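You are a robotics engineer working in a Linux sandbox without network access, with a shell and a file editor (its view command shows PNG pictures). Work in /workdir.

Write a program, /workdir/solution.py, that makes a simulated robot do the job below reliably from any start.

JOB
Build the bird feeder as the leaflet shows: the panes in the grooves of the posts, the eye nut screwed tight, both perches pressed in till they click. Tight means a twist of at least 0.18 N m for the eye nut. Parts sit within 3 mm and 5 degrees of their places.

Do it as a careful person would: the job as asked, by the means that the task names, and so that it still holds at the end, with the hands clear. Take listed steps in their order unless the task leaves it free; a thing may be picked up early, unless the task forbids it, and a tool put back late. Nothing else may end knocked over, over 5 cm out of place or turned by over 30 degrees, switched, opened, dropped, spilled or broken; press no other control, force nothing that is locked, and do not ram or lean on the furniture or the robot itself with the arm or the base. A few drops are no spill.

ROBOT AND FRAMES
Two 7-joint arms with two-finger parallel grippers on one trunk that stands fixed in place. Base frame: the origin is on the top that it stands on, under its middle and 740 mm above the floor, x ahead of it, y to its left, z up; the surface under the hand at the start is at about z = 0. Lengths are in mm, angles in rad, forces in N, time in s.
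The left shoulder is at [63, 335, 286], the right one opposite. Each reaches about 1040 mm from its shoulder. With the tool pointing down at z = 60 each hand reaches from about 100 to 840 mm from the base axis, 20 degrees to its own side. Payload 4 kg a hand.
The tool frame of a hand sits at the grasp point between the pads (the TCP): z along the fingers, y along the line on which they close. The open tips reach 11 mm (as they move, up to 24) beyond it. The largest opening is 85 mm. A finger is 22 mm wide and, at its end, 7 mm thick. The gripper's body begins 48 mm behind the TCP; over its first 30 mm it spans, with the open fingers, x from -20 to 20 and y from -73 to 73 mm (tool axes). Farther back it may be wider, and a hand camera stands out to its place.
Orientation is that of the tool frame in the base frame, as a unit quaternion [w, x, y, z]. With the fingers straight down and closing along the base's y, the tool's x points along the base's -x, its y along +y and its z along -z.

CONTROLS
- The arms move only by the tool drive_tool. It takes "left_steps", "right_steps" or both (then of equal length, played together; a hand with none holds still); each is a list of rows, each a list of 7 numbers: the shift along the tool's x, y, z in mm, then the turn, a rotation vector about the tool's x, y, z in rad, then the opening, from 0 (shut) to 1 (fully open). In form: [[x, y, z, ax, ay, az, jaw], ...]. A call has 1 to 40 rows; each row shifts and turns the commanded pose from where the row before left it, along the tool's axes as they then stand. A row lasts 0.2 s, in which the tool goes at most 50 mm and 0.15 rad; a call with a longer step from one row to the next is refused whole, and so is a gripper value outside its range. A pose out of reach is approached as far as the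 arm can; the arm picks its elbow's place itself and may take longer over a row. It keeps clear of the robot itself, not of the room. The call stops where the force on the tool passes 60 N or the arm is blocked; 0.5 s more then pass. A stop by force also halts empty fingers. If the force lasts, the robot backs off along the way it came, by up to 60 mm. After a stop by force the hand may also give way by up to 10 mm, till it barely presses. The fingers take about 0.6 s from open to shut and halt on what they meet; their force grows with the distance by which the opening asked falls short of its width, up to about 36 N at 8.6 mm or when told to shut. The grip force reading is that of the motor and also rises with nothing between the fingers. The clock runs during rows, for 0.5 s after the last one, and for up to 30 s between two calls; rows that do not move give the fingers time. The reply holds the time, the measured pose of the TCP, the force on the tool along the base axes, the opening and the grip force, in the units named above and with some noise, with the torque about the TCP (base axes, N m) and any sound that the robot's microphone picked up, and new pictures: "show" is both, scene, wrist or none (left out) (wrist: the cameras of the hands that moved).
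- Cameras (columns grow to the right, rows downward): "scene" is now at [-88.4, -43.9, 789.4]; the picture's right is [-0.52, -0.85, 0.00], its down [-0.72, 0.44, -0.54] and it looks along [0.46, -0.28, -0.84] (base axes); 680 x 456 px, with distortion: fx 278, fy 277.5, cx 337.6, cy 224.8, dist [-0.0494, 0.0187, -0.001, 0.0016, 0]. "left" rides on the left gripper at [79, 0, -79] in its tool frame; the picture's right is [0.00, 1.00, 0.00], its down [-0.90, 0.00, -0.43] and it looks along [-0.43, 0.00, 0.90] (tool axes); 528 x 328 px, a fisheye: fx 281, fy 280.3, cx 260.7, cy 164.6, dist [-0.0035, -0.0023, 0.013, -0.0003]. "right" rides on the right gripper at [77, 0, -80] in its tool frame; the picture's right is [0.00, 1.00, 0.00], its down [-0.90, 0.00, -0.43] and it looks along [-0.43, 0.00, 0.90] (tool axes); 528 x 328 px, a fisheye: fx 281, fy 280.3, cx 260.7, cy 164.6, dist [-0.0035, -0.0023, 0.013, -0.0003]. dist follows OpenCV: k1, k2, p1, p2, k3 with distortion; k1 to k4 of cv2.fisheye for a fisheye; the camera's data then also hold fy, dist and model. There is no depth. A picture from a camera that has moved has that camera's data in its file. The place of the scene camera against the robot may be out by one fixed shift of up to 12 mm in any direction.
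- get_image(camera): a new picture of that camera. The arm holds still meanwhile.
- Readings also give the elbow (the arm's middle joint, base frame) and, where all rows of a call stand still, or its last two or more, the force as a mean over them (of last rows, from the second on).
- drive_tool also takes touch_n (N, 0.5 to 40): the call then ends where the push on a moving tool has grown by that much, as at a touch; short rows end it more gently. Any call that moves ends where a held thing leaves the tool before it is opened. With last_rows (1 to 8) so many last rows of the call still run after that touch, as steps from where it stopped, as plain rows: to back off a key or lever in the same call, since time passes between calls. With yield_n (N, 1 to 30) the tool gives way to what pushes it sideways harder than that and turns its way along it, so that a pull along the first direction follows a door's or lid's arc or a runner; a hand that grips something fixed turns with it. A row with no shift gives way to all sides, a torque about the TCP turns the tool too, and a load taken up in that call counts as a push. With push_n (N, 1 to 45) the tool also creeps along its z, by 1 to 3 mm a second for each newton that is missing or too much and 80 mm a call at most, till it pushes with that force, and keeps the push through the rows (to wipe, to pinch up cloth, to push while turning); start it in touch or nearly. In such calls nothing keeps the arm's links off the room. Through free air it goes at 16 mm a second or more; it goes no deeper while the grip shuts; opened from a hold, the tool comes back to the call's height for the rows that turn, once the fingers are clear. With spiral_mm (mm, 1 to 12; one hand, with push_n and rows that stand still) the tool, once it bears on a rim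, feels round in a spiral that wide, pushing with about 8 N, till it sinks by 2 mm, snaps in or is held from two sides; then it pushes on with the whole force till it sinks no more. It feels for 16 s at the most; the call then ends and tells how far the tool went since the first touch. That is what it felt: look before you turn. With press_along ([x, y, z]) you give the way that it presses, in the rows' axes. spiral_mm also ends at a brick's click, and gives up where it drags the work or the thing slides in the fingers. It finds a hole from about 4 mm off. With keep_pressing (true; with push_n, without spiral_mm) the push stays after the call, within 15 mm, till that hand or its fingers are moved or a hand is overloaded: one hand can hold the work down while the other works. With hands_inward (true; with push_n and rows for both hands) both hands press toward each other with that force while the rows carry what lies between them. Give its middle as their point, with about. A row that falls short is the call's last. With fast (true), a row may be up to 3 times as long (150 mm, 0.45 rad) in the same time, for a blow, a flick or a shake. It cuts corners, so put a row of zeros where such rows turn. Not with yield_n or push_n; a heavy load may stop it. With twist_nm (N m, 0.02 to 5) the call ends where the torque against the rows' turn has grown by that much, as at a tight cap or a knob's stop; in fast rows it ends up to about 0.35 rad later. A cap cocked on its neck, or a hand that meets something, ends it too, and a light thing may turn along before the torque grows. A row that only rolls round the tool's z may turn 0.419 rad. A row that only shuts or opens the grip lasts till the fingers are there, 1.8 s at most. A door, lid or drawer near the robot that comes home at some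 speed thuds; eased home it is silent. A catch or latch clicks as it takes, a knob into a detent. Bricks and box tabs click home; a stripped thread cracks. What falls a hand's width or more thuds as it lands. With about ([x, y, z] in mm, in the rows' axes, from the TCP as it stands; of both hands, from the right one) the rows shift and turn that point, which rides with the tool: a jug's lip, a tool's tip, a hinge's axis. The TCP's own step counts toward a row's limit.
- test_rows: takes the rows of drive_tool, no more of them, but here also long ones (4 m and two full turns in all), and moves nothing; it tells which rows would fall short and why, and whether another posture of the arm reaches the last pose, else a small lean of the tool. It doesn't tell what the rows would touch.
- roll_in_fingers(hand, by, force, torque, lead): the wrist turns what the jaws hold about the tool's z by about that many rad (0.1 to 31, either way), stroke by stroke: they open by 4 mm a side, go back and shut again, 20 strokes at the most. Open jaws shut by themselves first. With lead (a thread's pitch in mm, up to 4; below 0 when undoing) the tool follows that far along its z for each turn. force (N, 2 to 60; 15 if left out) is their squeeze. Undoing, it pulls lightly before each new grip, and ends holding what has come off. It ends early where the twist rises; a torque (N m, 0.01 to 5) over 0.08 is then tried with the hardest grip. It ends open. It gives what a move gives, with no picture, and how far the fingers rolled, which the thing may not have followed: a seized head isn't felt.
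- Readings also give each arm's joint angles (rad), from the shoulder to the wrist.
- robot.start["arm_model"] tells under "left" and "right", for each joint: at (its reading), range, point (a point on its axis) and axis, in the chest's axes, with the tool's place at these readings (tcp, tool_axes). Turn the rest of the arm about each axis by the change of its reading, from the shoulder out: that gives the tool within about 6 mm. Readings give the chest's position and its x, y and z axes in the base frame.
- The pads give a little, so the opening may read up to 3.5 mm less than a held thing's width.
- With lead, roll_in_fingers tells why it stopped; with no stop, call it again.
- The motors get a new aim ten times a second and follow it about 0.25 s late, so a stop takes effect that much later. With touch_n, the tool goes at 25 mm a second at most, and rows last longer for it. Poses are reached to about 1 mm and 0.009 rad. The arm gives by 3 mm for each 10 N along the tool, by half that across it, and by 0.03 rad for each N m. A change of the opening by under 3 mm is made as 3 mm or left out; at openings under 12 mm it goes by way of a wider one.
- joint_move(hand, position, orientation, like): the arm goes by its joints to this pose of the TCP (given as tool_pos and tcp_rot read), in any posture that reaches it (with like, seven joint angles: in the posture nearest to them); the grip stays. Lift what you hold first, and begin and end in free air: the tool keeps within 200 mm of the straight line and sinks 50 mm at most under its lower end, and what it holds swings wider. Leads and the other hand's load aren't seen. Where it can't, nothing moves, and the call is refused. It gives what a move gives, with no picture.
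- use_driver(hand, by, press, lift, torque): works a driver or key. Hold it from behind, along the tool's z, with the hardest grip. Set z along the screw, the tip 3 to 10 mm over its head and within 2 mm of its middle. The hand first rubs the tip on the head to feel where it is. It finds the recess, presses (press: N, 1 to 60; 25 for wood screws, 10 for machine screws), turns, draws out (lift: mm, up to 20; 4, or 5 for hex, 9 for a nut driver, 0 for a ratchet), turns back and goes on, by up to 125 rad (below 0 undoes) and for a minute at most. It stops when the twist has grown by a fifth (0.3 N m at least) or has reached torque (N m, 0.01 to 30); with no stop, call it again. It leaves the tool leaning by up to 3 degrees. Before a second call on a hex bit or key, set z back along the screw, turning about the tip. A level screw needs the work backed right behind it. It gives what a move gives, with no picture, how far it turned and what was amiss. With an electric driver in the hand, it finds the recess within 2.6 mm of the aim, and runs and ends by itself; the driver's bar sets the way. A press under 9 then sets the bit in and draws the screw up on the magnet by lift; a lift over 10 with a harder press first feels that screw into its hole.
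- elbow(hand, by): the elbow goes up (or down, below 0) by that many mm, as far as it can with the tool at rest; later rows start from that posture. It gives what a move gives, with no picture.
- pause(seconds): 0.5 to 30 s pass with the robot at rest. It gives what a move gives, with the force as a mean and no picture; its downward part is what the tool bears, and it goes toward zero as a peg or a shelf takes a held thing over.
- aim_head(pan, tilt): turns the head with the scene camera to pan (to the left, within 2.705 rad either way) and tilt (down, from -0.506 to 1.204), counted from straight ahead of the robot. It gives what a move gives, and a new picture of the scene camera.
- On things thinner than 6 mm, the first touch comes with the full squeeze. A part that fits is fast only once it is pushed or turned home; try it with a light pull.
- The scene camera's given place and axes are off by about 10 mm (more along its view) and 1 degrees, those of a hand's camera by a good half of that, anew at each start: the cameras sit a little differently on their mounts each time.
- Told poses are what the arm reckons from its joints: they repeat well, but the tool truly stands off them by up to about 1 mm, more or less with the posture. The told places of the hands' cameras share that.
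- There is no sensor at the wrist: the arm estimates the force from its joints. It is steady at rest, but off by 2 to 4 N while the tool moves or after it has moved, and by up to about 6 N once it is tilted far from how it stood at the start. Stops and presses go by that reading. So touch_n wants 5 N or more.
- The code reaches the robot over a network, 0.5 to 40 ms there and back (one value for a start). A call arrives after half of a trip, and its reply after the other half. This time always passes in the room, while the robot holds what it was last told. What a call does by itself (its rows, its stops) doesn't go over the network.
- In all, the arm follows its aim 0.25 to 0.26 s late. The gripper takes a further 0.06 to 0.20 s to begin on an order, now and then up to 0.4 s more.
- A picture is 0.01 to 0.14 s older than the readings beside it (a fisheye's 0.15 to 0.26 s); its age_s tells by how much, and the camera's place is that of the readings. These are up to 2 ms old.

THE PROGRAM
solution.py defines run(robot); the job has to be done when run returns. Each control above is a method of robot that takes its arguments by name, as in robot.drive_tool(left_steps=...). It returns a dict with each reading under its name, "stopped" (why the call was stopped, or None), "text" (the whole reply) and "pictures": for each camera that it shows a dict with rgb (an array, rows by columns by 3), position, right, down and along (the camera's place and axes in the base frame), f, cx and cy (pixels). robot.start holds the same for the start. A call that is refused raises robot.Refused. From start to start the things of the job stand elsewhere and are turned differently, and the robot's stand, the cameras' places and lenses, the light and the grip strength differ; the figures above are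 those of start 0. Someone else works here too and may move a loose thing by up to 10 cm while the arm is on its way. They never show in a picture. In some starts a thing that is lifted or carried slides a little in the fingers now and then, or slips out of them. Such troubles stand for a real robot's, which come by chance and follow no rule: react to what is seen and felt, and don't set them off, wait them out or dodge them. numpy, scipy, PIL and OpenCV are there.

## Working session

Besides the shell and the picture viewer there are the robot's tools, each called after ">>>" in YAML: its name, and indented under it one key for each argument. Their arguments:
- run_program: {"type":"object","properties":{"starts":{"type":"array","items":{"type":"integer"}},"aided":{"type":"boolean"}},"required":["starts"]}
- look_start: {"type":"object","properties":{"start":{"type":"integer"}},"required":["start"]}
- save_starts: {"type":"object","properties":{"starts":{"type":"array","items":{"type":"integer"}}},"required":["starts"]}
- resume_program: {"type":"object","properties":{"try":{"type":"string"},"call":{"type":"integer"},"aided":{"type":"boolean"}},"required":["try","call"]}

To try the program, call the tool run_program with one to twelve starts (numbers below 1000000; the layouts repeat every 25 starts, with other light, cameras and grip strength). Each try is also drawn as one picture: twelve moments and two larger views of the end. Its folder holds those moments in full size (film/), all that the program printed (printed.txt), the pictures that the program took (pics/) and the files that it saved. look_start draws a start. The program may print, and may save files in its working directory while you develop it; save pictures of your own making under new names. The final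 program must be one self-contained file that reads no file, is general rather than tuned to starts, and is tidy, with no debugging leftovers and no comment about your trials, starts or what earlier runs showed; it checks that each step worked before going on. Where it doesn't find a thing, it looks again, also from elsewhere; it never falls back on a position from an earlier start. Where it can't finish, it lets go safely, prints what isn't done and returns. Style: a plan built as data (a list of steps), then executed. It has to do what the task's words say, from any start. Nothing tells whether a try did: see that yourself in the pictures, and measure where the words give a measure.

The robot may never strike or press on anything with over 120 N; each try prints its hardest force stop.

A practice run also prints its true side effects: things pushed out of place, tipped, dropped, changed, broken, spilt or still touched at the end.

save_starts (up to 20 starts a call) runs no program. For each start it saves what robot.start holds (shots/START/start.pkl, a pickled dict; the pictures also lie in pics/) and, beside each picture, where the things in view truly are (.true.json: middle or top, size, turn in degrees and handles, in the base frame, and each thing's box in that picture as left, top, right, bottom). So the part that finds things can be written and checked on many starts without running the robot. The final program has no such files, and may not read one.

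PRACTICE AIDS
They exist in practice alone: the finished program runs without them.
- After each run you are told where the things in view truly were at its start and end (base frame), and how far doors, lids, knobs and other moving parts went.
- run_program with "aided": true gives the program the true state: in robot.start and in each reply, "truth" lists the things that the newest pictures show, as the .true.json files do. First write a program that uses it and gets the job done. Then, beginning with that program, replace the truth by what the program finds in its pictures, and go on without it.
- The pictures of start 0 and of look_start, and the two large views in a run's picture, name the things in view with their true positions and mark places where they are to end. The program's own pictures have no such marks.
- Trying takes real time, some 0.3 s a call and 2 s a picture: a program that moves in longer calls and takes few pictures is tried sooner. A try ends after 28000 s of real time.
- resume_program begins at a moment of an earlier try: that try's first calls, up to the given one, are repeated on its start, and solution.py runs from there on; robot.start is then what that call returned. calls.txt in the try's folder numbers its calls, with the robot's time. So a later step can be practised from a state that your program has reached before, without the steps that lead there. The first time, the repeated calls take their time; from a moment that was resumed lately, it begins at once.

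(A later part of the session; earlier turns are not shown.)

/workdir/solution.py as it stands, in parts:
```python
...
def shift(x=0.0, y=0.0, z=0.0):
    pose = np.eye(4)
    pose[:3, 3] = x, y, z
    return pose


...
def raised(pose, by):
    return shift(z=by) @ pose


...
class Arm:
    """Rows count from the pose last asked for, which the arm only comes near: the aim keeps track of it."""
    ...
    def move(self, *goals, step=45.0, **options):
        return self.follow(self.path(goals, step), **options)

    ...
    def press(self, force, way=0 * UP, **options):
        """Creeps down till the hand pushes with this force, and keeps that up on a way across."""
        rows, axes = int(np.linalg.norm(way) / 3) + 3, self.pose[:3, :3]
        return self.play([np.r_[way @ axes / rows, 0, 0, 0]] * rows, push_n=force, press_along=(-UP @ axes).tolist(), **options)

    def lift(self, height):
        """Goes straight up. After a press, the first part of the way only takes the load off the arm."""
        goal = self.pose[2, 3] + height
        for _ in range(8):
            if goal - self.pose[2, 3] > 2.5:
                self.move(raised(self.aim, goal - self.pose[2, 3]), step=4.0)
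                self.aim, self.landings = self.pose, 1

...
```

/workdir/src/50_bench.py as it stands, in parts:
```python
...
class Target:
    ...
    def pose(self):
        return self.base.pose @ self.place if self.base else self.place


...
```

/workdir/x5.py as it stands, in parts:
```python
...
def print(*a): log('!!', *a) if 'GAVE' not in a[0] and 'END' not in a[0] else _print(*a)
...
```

View /workdir/runs/059_start214/film.png

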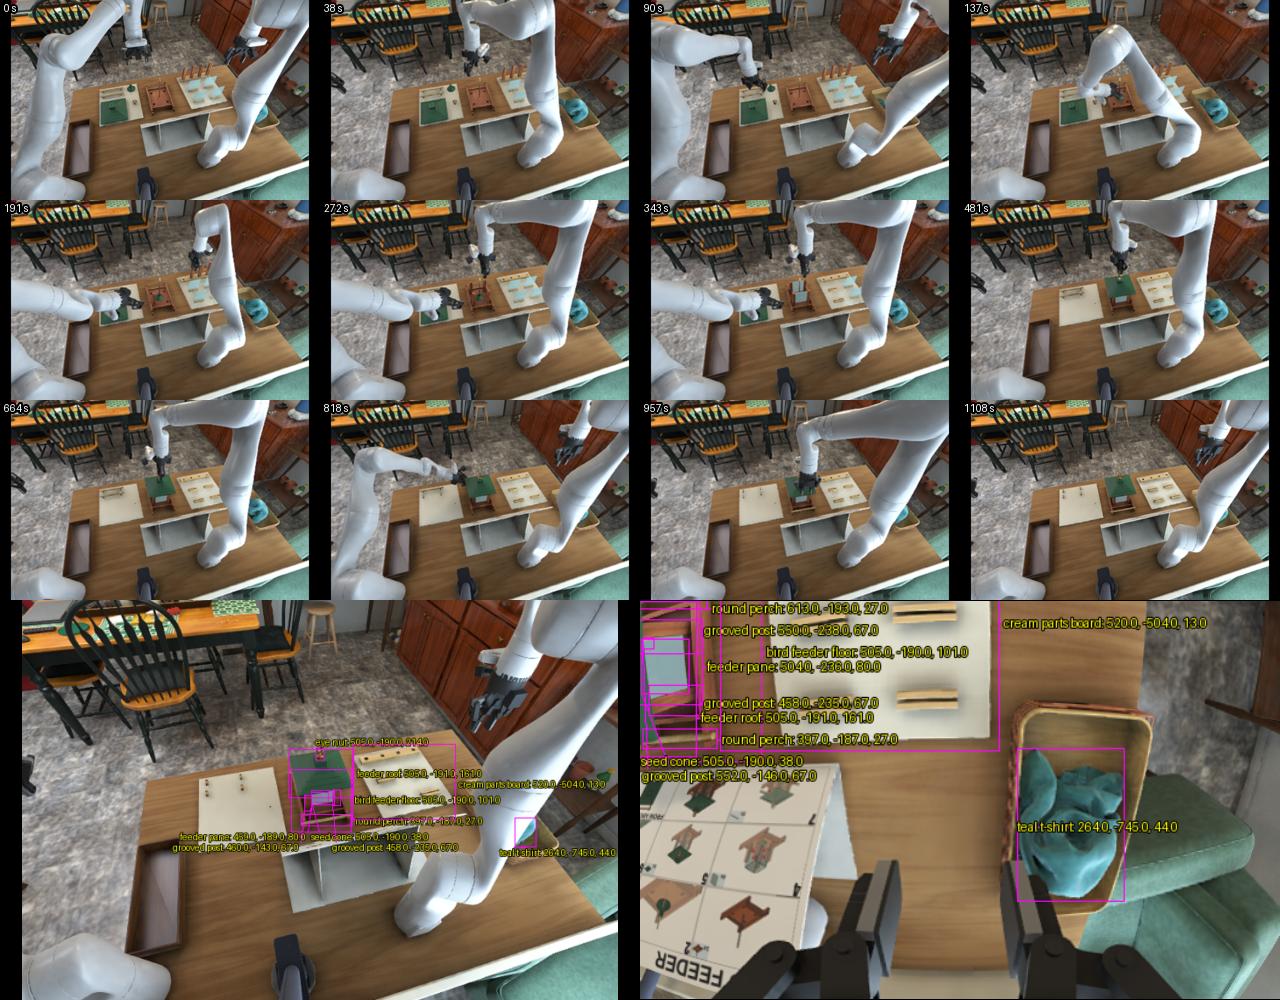

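```bash
cd /workdir && cat src/70_steps.py && cat src/40_arm.py && cat build.py
```

```text
# ---------------------------------------------------------------- the steps

def draw_in(bench):
    """If the far notches or the space over the rod are hardly in reach, eases the floor nearer and squares it, by its rod."""
    find_parts(bench, FLOORS)
    floor = nearest_turn(FLOORS, bench.floor.pose, UPRIGHT)
    strain = max(bench.left.strain(floor @ hold((NOTCH_AT, 15, NOTCH_FLOOR + 40), 90, -55, 40)),
                 bench.right.strain(floor @ hold((0, 0, ROD_TOP + 190), 180)))
    goal = shift(np.clip(MIDDLE[0] - floor[0, 3], -35, 0)) @ floor @ turn("z", np.clip(-heading(floor[:3, 0]), 0, 18))
    note("strain", strain, floor, goal)
    if strain < 0.94 or any(FLOOR.gap(shape, inv(goal) @ pose, 3.0) < 3 for shape, pose in bench.things(bench.floor)):
        return
    arm, grip = bench.use(bench.right), Grip(hold((0, 0, ROD_TOP - 8), 180), 2 * ROD_RADIUS, 30)
    bench.set_fingers(grip.opening)
    bench.travel(backed_off(floor @ grip.pose))
    sight(bench, bench.floor)
    tool = nearest_turn(FLOORS, bench.floor.pose, floor) @ grip.pose
    bench.floor.lost = True
    try:
        arm.move(tool, step=8.0)
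        arm.grip(0)
        if holds(arm, grip):
            arm.move(raised(tool, 4), raised(goal @ grip.pose, 4), goal @ grip.pose, step=3.0)
    finally:
        arm.grip(grip.opening)
        arm.move(backed_off(arm.aim), step=12.0)
    find_parts(bench, FLOORS)
    if apart(FLOORS, goal, bench.floor.pose) > 20:
        raise Trouble("the floor has not come along")


def push_upright(bench, post, axis):
    """Pushes a post upright along one of the floor's axes, with the side of the shut fingers."""
    arm, lean = bench.arm, lean_of(post)
    way, aside = -np.sign(lean[axis]) * bench.floor.pose[:3, axis], lean[1 - axis] * bench.floor.pose[:3, 1 - axis]
    top = apply(bench.floor.pose @ nearest_seat(post), (0, 0, POST_LENGTH + fingertip(0) - 9))
    end = min((upright(top + aside - way * (POST_HALF + 10.7), heading(way) + yaw) for yaw in (0, 180)), key=arm.strain)
    start = shift(*-way * (abs(lean[axis]) + 5)) @ end
    if min(bench.room(tool, 0, bench.fixtures(post), 2.0) for tool in (start, end)) > 1:
        bench.set_fingers(0)
        bench.travel(start)
        bench.shaken = True
        arm.move(end, step=1.5, touch_n=10)
        note("push", axis, lean, arm.force)
        arm.move(start, raised(start, 20), step=10.0)


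def true_up(bench):
    """Sees to it that the posts stand upright, and checks that they and the panes are still in."""
    bench.use(bench.right)
    for tries_left in (3, 2, 1, 0):
        if bench.shaken:
            gauge_posts(bench, sight_from_above(bench, bench.floor.middle))
        bench.shaken = False
        for post, axis in itertools.product(bench.built(POSTS), (0, 1)):
            if post.sure < SURE:
                reject(post)
            if abs(lean_of(post)[axis]) > 1.4 and tries_left:
                push_upright(bench, post, axis)
    for pane in bench.built(PANES):
        if not is_seated(bench, pane):
            reject(pane)


def install(bench, kind, count):
    """Sees to it that so many parts of a kind are in their seats, and before that, all those that they rest on."""
    under = {PANES: [POSTS], ROOFS: [POSTS, PANES]}.get(kind, [])
    for each in filter(bench.loose, under):
        install(bench, each, 4)
    for _ in range(7):
        if bench.load and bench.floor.lost and not bench.load.kind.slender:
            put_back(bench)
        find_parts(bench, kind, RACKS if kind.slender else BOARDS)
        if bench.unchecked:
            inspect(bench)
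        if under and bench.loose(kind) and bench.load is None:
            true_up(bench)
        for part in bench.loose(kind):
            if part is not bench.load and not part.lost and is_seated(bench, part):
                part.seat = inv(bench.floor.pose) @ part.pose
        if len(bench.built(kind)) >= count:
            return
        if bench.load is None:
            take(bench, kind)
        place(bench)
    raise Trouble(f"the {kind.name} is not in yet")


def turn_nut(bench, nut):
    """Screws the nut down in half turns and, once it drags, in small steps. Returns the twist that it took last,
    which is what the reading falls by as the fingers open."""
    arm, grip, axis = bench.arm, NUTS.grips[0], bench.floor.pose[:2, 3]
    yaw, drags, twists = STROKE_END + (heading(nut.pose[:3, 0]) - STROKE_END) % 180, False, [0.0]
    bench.set_fingers(grip.opening)
    bench.travel(upright((*axis, EYE_LEVEL + 30), yaw))
    while twists[-1] < 1.8 * TIGHT and min(twists[-3:]) < 1.25 * TIGHT:
        yaw += 180 * (yaw < STROKE_END + (-20 if drags else 10))
        tool = upright((*axis, EYE_LEVEL), yaw)
        arm.move(tool, step=6.0)
        arm.move(tool)
        arm.grip(0)
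        if not holds(arm, grip) or len(twists) > 45:
            raise Trouble("the eye nut does not get tight")
        stopped = screw(arm, 11, 19) if drags else screw(arm, yaw - STROKE_END, 13, twist_nm=0.25)
        held, yaw = arm.moment[2], arm.posture(arm.pose)[6]
        note("stroke", bool(stopped), yaw, held, arm.pose[:3, 3] - tool[:3, 3], arm.force, arm.gap)
        bench.put(nut, shift(*axis, ROOF_TOP + 1) @ turn("z", yaw))
        arm.grip(grip.opening)
        twists.append(held - arm.moment[2])
        note("twist", twists[-1])
        drags = bool(stopped) or twists[-1] > 0.07
    return twists[-1]


def tighten(bench):
    install(bench, NUTS, 1)
    arm = bench.use(bench.right)
    nut = bench.unchecked = bench.built(NUTS)[0]
    try:
        twist_taken = turn_nut(bench, nut)
    finally:
        arm.grip(NUTS.grips[0].opening)
        arm.move(raised(arm.aim, 35), step=12.0)
    inspect(bench)
    if nut.seat[2, 3] > ROOF_TOP + 2.5:
        raise Trouble("the eye nut binds before it is down")
    print(f"The eye nut took a twist of {twist_taken:.2f} N m.")


def fingertips_on(bench, perch):
    """Picks a hand, and a pose in which its shut fingertips bear on a perch near its middle."""
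    obstacles, best = bench.fixtures(perch), (-np.inf, None)
    for _ in map(bench.use, (bench.left, bench.right)):
        for roll, spin, lean, x in itertools.product((0, 15, -15, 30, -30), spins(2), (0, 30, -30, 42, -42, 55, -55),
                                                     (0, 15, -15, 30, -30)):
            tips = hold((x, 0, PERCH_RADIUS), lean=lean, reach=reach_for(0, 0, lean))
            tool, toll = bench.floor.pose @ nearest_seat(perch) @ spin @ turn("x", roll) @ tips, 0.15 * abs(roll)
            merit = suitability(bench, tool, Grip(tips, 0, 0), obstacles, 10.0, best[0] + toll) - toll
            best = (merit, tool) if merit > best[0] else best
        note("press", bench.arm.side, *best)
        if best[1] is not None:
            return best[1]
    raise Trouble("the fingertips do not get at the perch")


def click_in(bench, count):
    """Presses the perch that lies loose in its notches, harder and harder till it snaps."""
    install(bench, PERCHES, count)
    for perch in bench.built(PERCHES):
        if not perch.fast and not bench.snapped:
            tool, arm = fingertips_on(bench, perch), bench.arm
            bench.set_fingers(0)
            bench.travel(raised(tool, 10))
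            bench.unchecked = perch
            arm.move(raised(tool, -5), step=1.5, touch_n=6)
            note("touch", (arm.pose - tool)[:3, 3], arm.force)
            at_rest = arm.force
            for force in (15, 25, 35, 45):
                if not bench.snapped and arm.error(tool) < 5:
                    drift = (arm.pose - tool)[:3, 3] - 0.3 * (arm.force - at_rest)
                    arm.move(shift(*-drift[:2]) @ arm.aim)
                    arm.press(force)
                    note("pressed", force, (arm.pose - tool)[:3, 3], arm.force)
            arm.lift(12)
            if not bench.snapped:
                raise Trouble("the perch did not click")
        perch.fast = True
    if bench.unchecked:
        inspect(bench)


def withdraw(bench):
    for arm in (bench.other(bench.arm), bench.arm):
        bench.use(arm)
        bench.park()


def empty_hand(bench):
    """Puts the load back or, failing that, down on whatever is under it."""
    arm = bench.arm
    if bench.load:
        try:
            put_back(bench)
        except Trouble:
            arm.move(raised(arm.aim, -arm.aim[2, 3]), step=5.0, touch_n=6)
            arm.grip(bench.grip.opening)
            bench.load = None


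# ---------------------------------------------------------------- the arms

class Trouble(Exception):
    """A step did not go as planned."""
    weight = 1


class Blocked(Trouble):
    """A hand met something on its way."""
    weight = 4


class Dropped(Trouble):
    """What the hand held has left it."""


FULL_GAP, UPPER_ARM, FOREARM, WRIST_TO_TCP = 85.0, 421.0, 314.0, 309.5
USUAL_POSTURE = [0.0, 0.6, 0.0, 1.2, 0.0, 1.4, 0.0]
GIVE = np.array([0.15, 0.15, 0.3])      # mm for each N along the tool's axes
CAMERA = shift(78, 0, -80) @ turn("y", -25.5) @ turn("z", 90)


def upright(place, yaw):
    """The tool pointing down; at yaw 0 its camera is on the robot's side."""
    return shift(*place) @ turn("z", yaw) @ DOWN


def looking(target, distance, yaw, pitch):
    """The tool's pose for a view of a point, along a heading and so far off the plumb line."""
    camera = turn("z", yaw) @ turn("y", 25.5 - pitch) @ DOWN @ CAMERA
    camera[:3, 3] = target - distance * camera[:3, 2]
    return camera @ inv(CAMERA)


class Arm:
    """Rows count from the pose last asked for, which the arm only comes near: the aim keeps track of it."""

    def __init__(self, robot, side, sounds):
        self.robot, self.side, self.sounds = robot, side, sounds
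        self.shoulder = np.array([60.0, 330.0 if side == "left" else -330.0, 286.0])
        self.parked = upright((440, 480, 330) if side == "left" else (400, -600, 330), 180)
        self.mount, self.first_pictures, self.cast = np.zeros(6), [], None
        self.read(robot.start)
        self.aim, self.landings = self.pose, 1
        self.opening = min(self.gap, FULL_GAP)

    def read(self, reply):
        w, x, y, z = reply[f"{self.side}_tcp_rot"]
        self.pose = shift(*reply[f"{self.side}_tool_pos"])
        self.pose[:3, :3] = Rotation.from_quat([x, y, z, w]).as_matrix()
        self.gap = reply[f"{self.side}_finger_gap"]
        self.force = np.array(reply[f"{self.side}_wrist_force"])
        self.moment = np.array(reply[f"{self.side}_moment"])
        self.sounds += [line for line in reply["text"].splitlines() if line.startswith("heard")]
        self.reply = reply
        return reply

    def links(self, tool):
        """The upper arm and the forearm for a pose, with the elbow as high as it goes."""
        span = tool[:3, 3] - WRIST_TO_TCP * tool[:3, 2] - self.shoulder
        length, way = np.linalg.norm(span), unit(span)
        ahead = (length ** 2 + UPPER_ARM ** 2 - FOREARM ** 2) / (2 * length)
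        upper = way * ahead + unit(UP - way * way[2]) * np.sqrt(max(UPPER_ARM ** 2 - ahead ** 2, 0))
        return upper, span - upper

    def strain(self, tool):
        """How near a pose is to the limits of the arm: 1 is at a limit. The right upper arm has to clear the leaflet."""
        along, (upper, forearm) = tool[:3, 2], self.links(tool)
        length, slope = np.linalg.norm(upper + forearm), heading(upper[::2])
        bend, roll = angle_between(forearm, along), angle_between(np.cross(along, forearm), tool[:3, 1])
        return max((length - 500) / 228, (450 - length) / 170, (bend - 75) / 38, (45 - bend) / 33, roll / 168,
                   (48 - slope) / 25 * (self.side == "right"))

    def posture(self, tool):
        """Place, lean and yaw, with the yaw counted so that the wrist never turns through its stop."""
        along = tool[:3, 2]
        lean = unit(np.cross(along, UP)) * np.radians(angle_between(-UP, along))
        bearing = heading(tool[:3, 3] - WRIST_TO_TCP * along - self.shoulder)
        yaw = heading(-(twist(np.r_[0, 0, 0, -lean]) @ tool)[:3, 0])
        return np.r_[tool[:3, 3], lean, bearing + (yaw - bearing) % 360]

    def between(self, a, b, step=40.0, swing=8.0):
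        """The poses from a to b, in steps of so many mm and degrees at the most."""
        a, b = self.posture(a), self.posture(b)
        change = b - a
        turned = np.degrees(np.linalg.norm(change[3:6])) + abs(change[6])
        count = int(max(np.linalg.norm(change[:3]) / step, turned / swing)) + 1
        return [twist(p[:6]) @ turn("z", p[6]) @ DOWN for p in a + np.outer(np.arange(1, count + 1) / count, change)]

    def play(self, rows, **options):
        """Plays rows of steps with the present opening; returns why they stopped, if they did."""
        for first in range(0, len(rows), 40):
            batch = [[*map(float, row), float(self.opening / FULL_GAP)] for row in rows[first:first + 40]]
            try:
                stopped = self.read(self.robot.drive_tool(**{f"{self.side}_steps": batch}, **options))["stopped"]
            except self.robot.Refused as refusal:
                raise Trouble(f"a move was refused ({refusal})") from refusal
            for row in batch:
                self.aim = self.aim @ twist(row)
            if stopped or "push_n" in options or self.error(self.aim) > 4:
                push = options.get("push_n", 0) * (not stopped) * np.array(options.get("press_along", UP))
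                self.aim, self.landings = self.pose @ shift(*push * GIVE), int(not push.any())
            elif np.any(rows):
                self.landings += 1
                self.aim = blend(self.aim, self.pose, max(1 / self.landings, 0.2))
            if stopped and "left the tool" in stopped:
                raise Dropped("the part slipped out of the fingers")
            if stopped:
                return stopped
        return None

    def follow(self, poses, **options):
        return self.play([untwist(inv(a) @ b) for a, b in zip([self.aim] + poses, poses)], **options)

    def path(self, goals, step):
        """Poses that go through the goals in straight lines, coming to rest at each."""
        poses = [self.aim]
        for goal in goals:
            poses += self.between(poses[-1], goal, step) + [goal]
        return poses[1:]

    def move(self, *goals, step=45.0, **options):
        return self.follow(self.path(goals, step), **options)

    def settle(self, goal):
        """If the hand is a little off the goal of its last move, it is given time, and then sent on by what is missing."""
        for waited in (False, True):
            if 1.5 < self.error(goal) < 15:
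                self.aim, self.landings = (self.pose, 1) if waited else (self.aim, self.landings)
                note("settle", waited, (self.pose - goal)[:3, 3])
                if stopped := self.move(goal, touch_n=6):
                    return stopped
        return None

    def press(self, force, way=0 * UP, **options):
        """Creeps down till the hand pushes with this force, and keeps that up on a way across."""
        rows, axes = int(np.linalg.norm(way) / 3) + 3, self.pose[:3, :3]
        return self.play([np.r_[way @ axes / rows, 0, 0, 0]] * rows, push_n=force, press_along=(-UP @ axes).tolist(), **options)

    def lift(self, height):
        """Goes straight up. After a press, the first part of the way only takes the load off the arm."""
        goal = self.pose[2, 3] + height
        for _ in range(8):
            if goal - self.pose[2, 3] > 2.5:
                self.move(raised(self.aim, goal - self.pose[2, 3]), step=4.0)
                self.aim, self.landings = self.pose, 1

    def lift_elbow(self):
        sag = self.shoulder[2] + self.links(self.pose)[0][2] - self.reply[f"{self.side}_elbow"][2]
        if sag > 8:
            self.read(self.robot.elbow(hand=self.side, by=float(sag)))
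            note("elbow", sag, self.shoulder[2] + self.links(self.pose)[0][2] - self.reply[f"{self.side}_elbow"][2], self.pose, self.aim)
            self.aim, self.landings = self.pose, 0

    def unwind(self):
        """In free air, takes the arm by its joints to its usual posture: where it is or, failing that, where it parks."""
        for goal in (self.pose, raised(self.parked, 40)):
            x, y, z, w = Rotation.from_matrix(goal[:3, :3]).as_quat().tolist()
            try:
                self.read(self.robot.joint_move(hand=self.side, position=goal[:3, 3].tolist(),
                                                orientation=[w, x, y, z], like=USUAL_POSTURE))
            except self.robot.Refused as refusal:
                note("refused", str(refusal))
                continue
            note("unwound", self.pose, self.reply[f"{self.side}_joint angles"])
            self.aim, self.landings = self.pose, 0
            return

    def error(self, goal):
        return np.linalg.norm(goal[:3, 3] - self.pose[:3, 3])

    def grip(self, opening):
        self.opening = opening
        self.play(np.zeros((1, 6)))

    def picture(self):
        self.play(np.zeros((1, 6)), show="wrist")
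        picture = self.reply["pictures"][self.side]
        if len(self.first_pictures) < 3:
            self.first_pictures.append(picture)
            self.cast = table_tone(self.first_pictures)
        return View(picture, self.pose, self.gap, self.mount, self.cast)
import sys,glob,pickle,re
# usage: build.py [last|- [statefile|- [extra.py]]]   |  build.py final
s=''.join(open(f).read() for f in sorted(glob.glob('/workdir/src/[1-8]*.py')))
a=sys.argv[1:]
if a[:1]!=['final']:
    s+=open('/workdir/devtail.py').read().replace('DEVSTATE',open('/workdir/devstate.py').read())
    s+='LAST = %s\n'%(a[0] if a and a[0]!='-' else None)
    st=None
    if len(a)>1 and a[1]!='-':
        st=pickle.load(open(a[1],'rb'))['state']; print('resume at call',st['calls']); st=pickle.dumps(st)
    s+='STATE = %r\n'%st
    for f in a[2:]: s+=open(f).read()
else:
    s=re.sub(r'(?m)^ *note\(.*\)\n','',s)
    assert 'note(' not in s
compile(s,'solution.py','exec')
open('/workdir/solution.py','w').write(s)
```

```bash
cd /workdir && cp old/final_ctx14a.py solution.py && cat > y1.py <<'E'


def run(robot):
    np.set_printoptions(precision=2, suppress=True)
    sounds = []
    arms = [Arm(robot, s, sounds) for s in ("left", "right")]
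    arm = min(arms, key=lambda a: a.pose[2, 3])
    print(arm.side, arm.pose, arm.force)
    tool = raised(arm.pose, -10)
    arm.move(raised(tool, -5), step=1.5, touch_n=6)
    print("touch", (arm.pose - tool)[:3, 3], arm.force)
    at_rest = arm.force
    for force in (15, 25, 35, 45, 45, 45, 45):
        drift = (arm.pose - tool)[:3, 3] - 0.3 * (arm.force - at_rest)
        arm.move(shift(*-drift[:2]) @ arm.aim)
        print(" moved", (arm.pose - tool)[:3, 3], arm.force, sounds)
        s = arm.press(force)
        print("pressed", force, (arm.pose - tool)[:3, 3], arm.force, arm.moment, s, sounds)
        if sounds:
            break
    print(arm.reply["text"])
    arm.lift(12)
E
cat y1.py >> solution.py; grep -n "snapped" -A3 src/50_bench.py
```

```text
85:    def snapped(self):
86-        return any("snap" in sound for sound in self.sounds)
87-
88-    def other(self, arm):
```

>>> resume_program:
  try: "059_start214"
  call: 459

```text
start 214: the program ran to its end; ended at 954 s after 19 calls; force stops 0; side effects: none; picture: runs/060_start214/film.png
truly, at the start (base frame, mm): bird feeder floor middle [504.0, -190.0, 101.0], turned 89.0 degrees; seed cone middle [636.0, -15.0, 28.0], turned 89.0 degrees; grooved post middle [627.0, -599.0, 76.0], turned 91.0 degrees; feeder pane middle [421.0, -444.0, 58.0], turned 91.0 degrees; grooved post middle [626.0, -534.0, 76.0], turned 91.0 degrees; feeder pane middle [424.0, -568.0, 58.0], turned 91.0 degrees; grooved post middle [624.0, -469.0, 76.0], turned -179.0 degrees; feeder pane middle [521.0, -442.0, 58.0], turned 91.0 degrees; grooved post middle [623.0, -404.0, 76.0], turned 1.0 degrees; feeder pane middle [524.0, -566.0, 58.0], turned 91.0 degrees; feeder roof middle [472.0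, 117.0, 42.0], turned 89.0 degrees; eye nut middle [500.0, -23.0, 27.0], turned 89.0 degrees; round perch middle [603.0, 121.0, 21.0], turned 89.0 degrees; round perch middle [653.0, 120.0, 21.0], turned 89.0 degrees; cream parts board middle [520.0, -504.0, 13.0], turned 91.0 degrees; cream parts board middle [531.0, 76.0, 11.0], turned 89.0 degrees
truly, at the end (base frame, mm): bird feeder floor middle [506.0, -190.0, 101.0], turned 88.0 degrees; seed cone middle [506.0, -190.0, 38.0], turned 28.0 degrees; grooved post middle [550.0, -238.0, 67.0], turned 89.0 degrees; feeder pane middle [551.0, -192.0, 80.0], turned -92.0 degrees; grooved post middle [459.0, -235.0, 67.0], turned -1.0 degrees; feeder pane middle [505.0, -236.0, 80.0], turned 178.0 degrees; grooved post middle [553.0, -146.0, 67.0], turned 178.0 degrees; feeder pane middle [460.0, -190.0, 80.0], turned 88.0 degrees; grooved post middle [461.0, -143.0, 67.0], turned -91.0 degrees; feeder pane middle [507.0, -145.0, 80.0], turned 178.0 degrees; feeder roof middle [506.0, -191.0, 161.0], turned 89.0 degrees; eye nut middle [505.0, -190.0, 214.0], turned 43.0 degrees; round perch middle [613.0, -193.0, 27.0], turned 88.0 degrees; round perch middle [397.0, -190.0, 27.0], turned 88.0 degrees; leaflet middle [243.0, -238.0, 133.0], turned 90.0 degrees; cream parts board middle [533.0, 77.0, 11.0], turned 89.0 degrees
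left [[   0.      1.     -0.02  397.4 ]
 [   0.57   -0.01   -0.82 -141.4 ]
 [  -0.82   -0.01   -0.57   65.5 ]
 [   0.      0.      0.      1.  ]] [-1.   0.6 -1.1]
touch [ 0.5  0.  -2.1] [-0.8  1.6  1.6]
 moved [ 0.6  0.  -2.1] [-0.8  1.6  1.1] []
pressed 15 [ 1.9 -0.4 -2.6] [-0.4  5.  15.3] [0.06 0.04 0.1 ] None []
 moved [ 0.3 -0.4 -2.7] [ 0.5  3.4 15.6] []
pressed 25 [ 0.4 -0.2 -2.9] [-1.5  7.4 25.8] [ 0.06  0.17 -0.01] None []
 moved [ 0.3 -0.2 -3. ] [-0.2  3.2 24. ] []
pressed 35 [ 0.3  0.  -3.2] [-2.   7.3 36.2] [-0.1   0.21  0.  ] None []
 moved [ 0.3  0.1 -3.2] [-0.9  5.2 35.8] []
pressed 45 [ 0.3  0.3 -3.4] [-2.8  9.1 45.8] [-0.28  0.25  0.01] None []
 moved [ 0.2  0.4 -3.4] [-0.2  4.1 44.1] []
pressed 45 [ 0.2  0.4 -3.5] [-0.5  4.4 45.6] [-0.36  0.18 -0.01] None []
 moved [ 0.1  0.4 -3.5] [ 0.2  3.7 45.2] []
pressed 45 [ 0.1  0.4 -3.5] [-0.5  4.5 45.6] [-0.36  0.19  0.  ] None []
 moved [ 0.1  0.4 -3.5] [-0.4  2.6 44.9] []
pressed 45 [ 0.1  0.4 -3.5] [ 0.3  2.1 44.8] [-0.38  0.16 -0.04] None []
t: 948.7
left_tool_pos: [397.5, -141.0, 52.0]
left_tcp_rot: [0.345, 0.626, 0.609, -0.344]
left_wrist_force: [0.3, 2.1, 44.8]
left_mean force: [-0.05, 2.43, 45.02]
left_moment: [-0.38, 0.16, -0.04]
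left_finger_gap: 0.0
left_grip_force: 20.0
left_joint angles: [0.325, 1.007, -0.312, 1.997, -2.009, 0.712, -0.021]
left_elbow: [398.1, 222.1, 511.9]
right_tool_pos: [400.2, -600.1, 331.0]
right_tcp_rot: [0.001, 1.0, 0.001, 0.002]
right_wrist_force: [-0.1, 2.9, -1.4]
right_mean force: [-0.04, 2.98, -1.38]
right_moment: [-0.29, -0.02, -0.08]
right_finger_gap: 38.1
right_grip_force: 0.0
right_joint angles: [-0.536, 0.295, 0.192, 1.433, -0.056, 1.415, 0.73]
right_elbow: [163.0, -397.9, 688.0]
left joints allow a turn about the tool's z of: [4.014, -4.363]
chest position: [-0.2, 0.2, 285.7]
chest axes: [[1.0, 0.0, 0.0006], [0.0, 1.0, -0.0002], [-0.0006, 0.0002, 1.0]]
head pan, tilt: [-0.255, 0.918]
```

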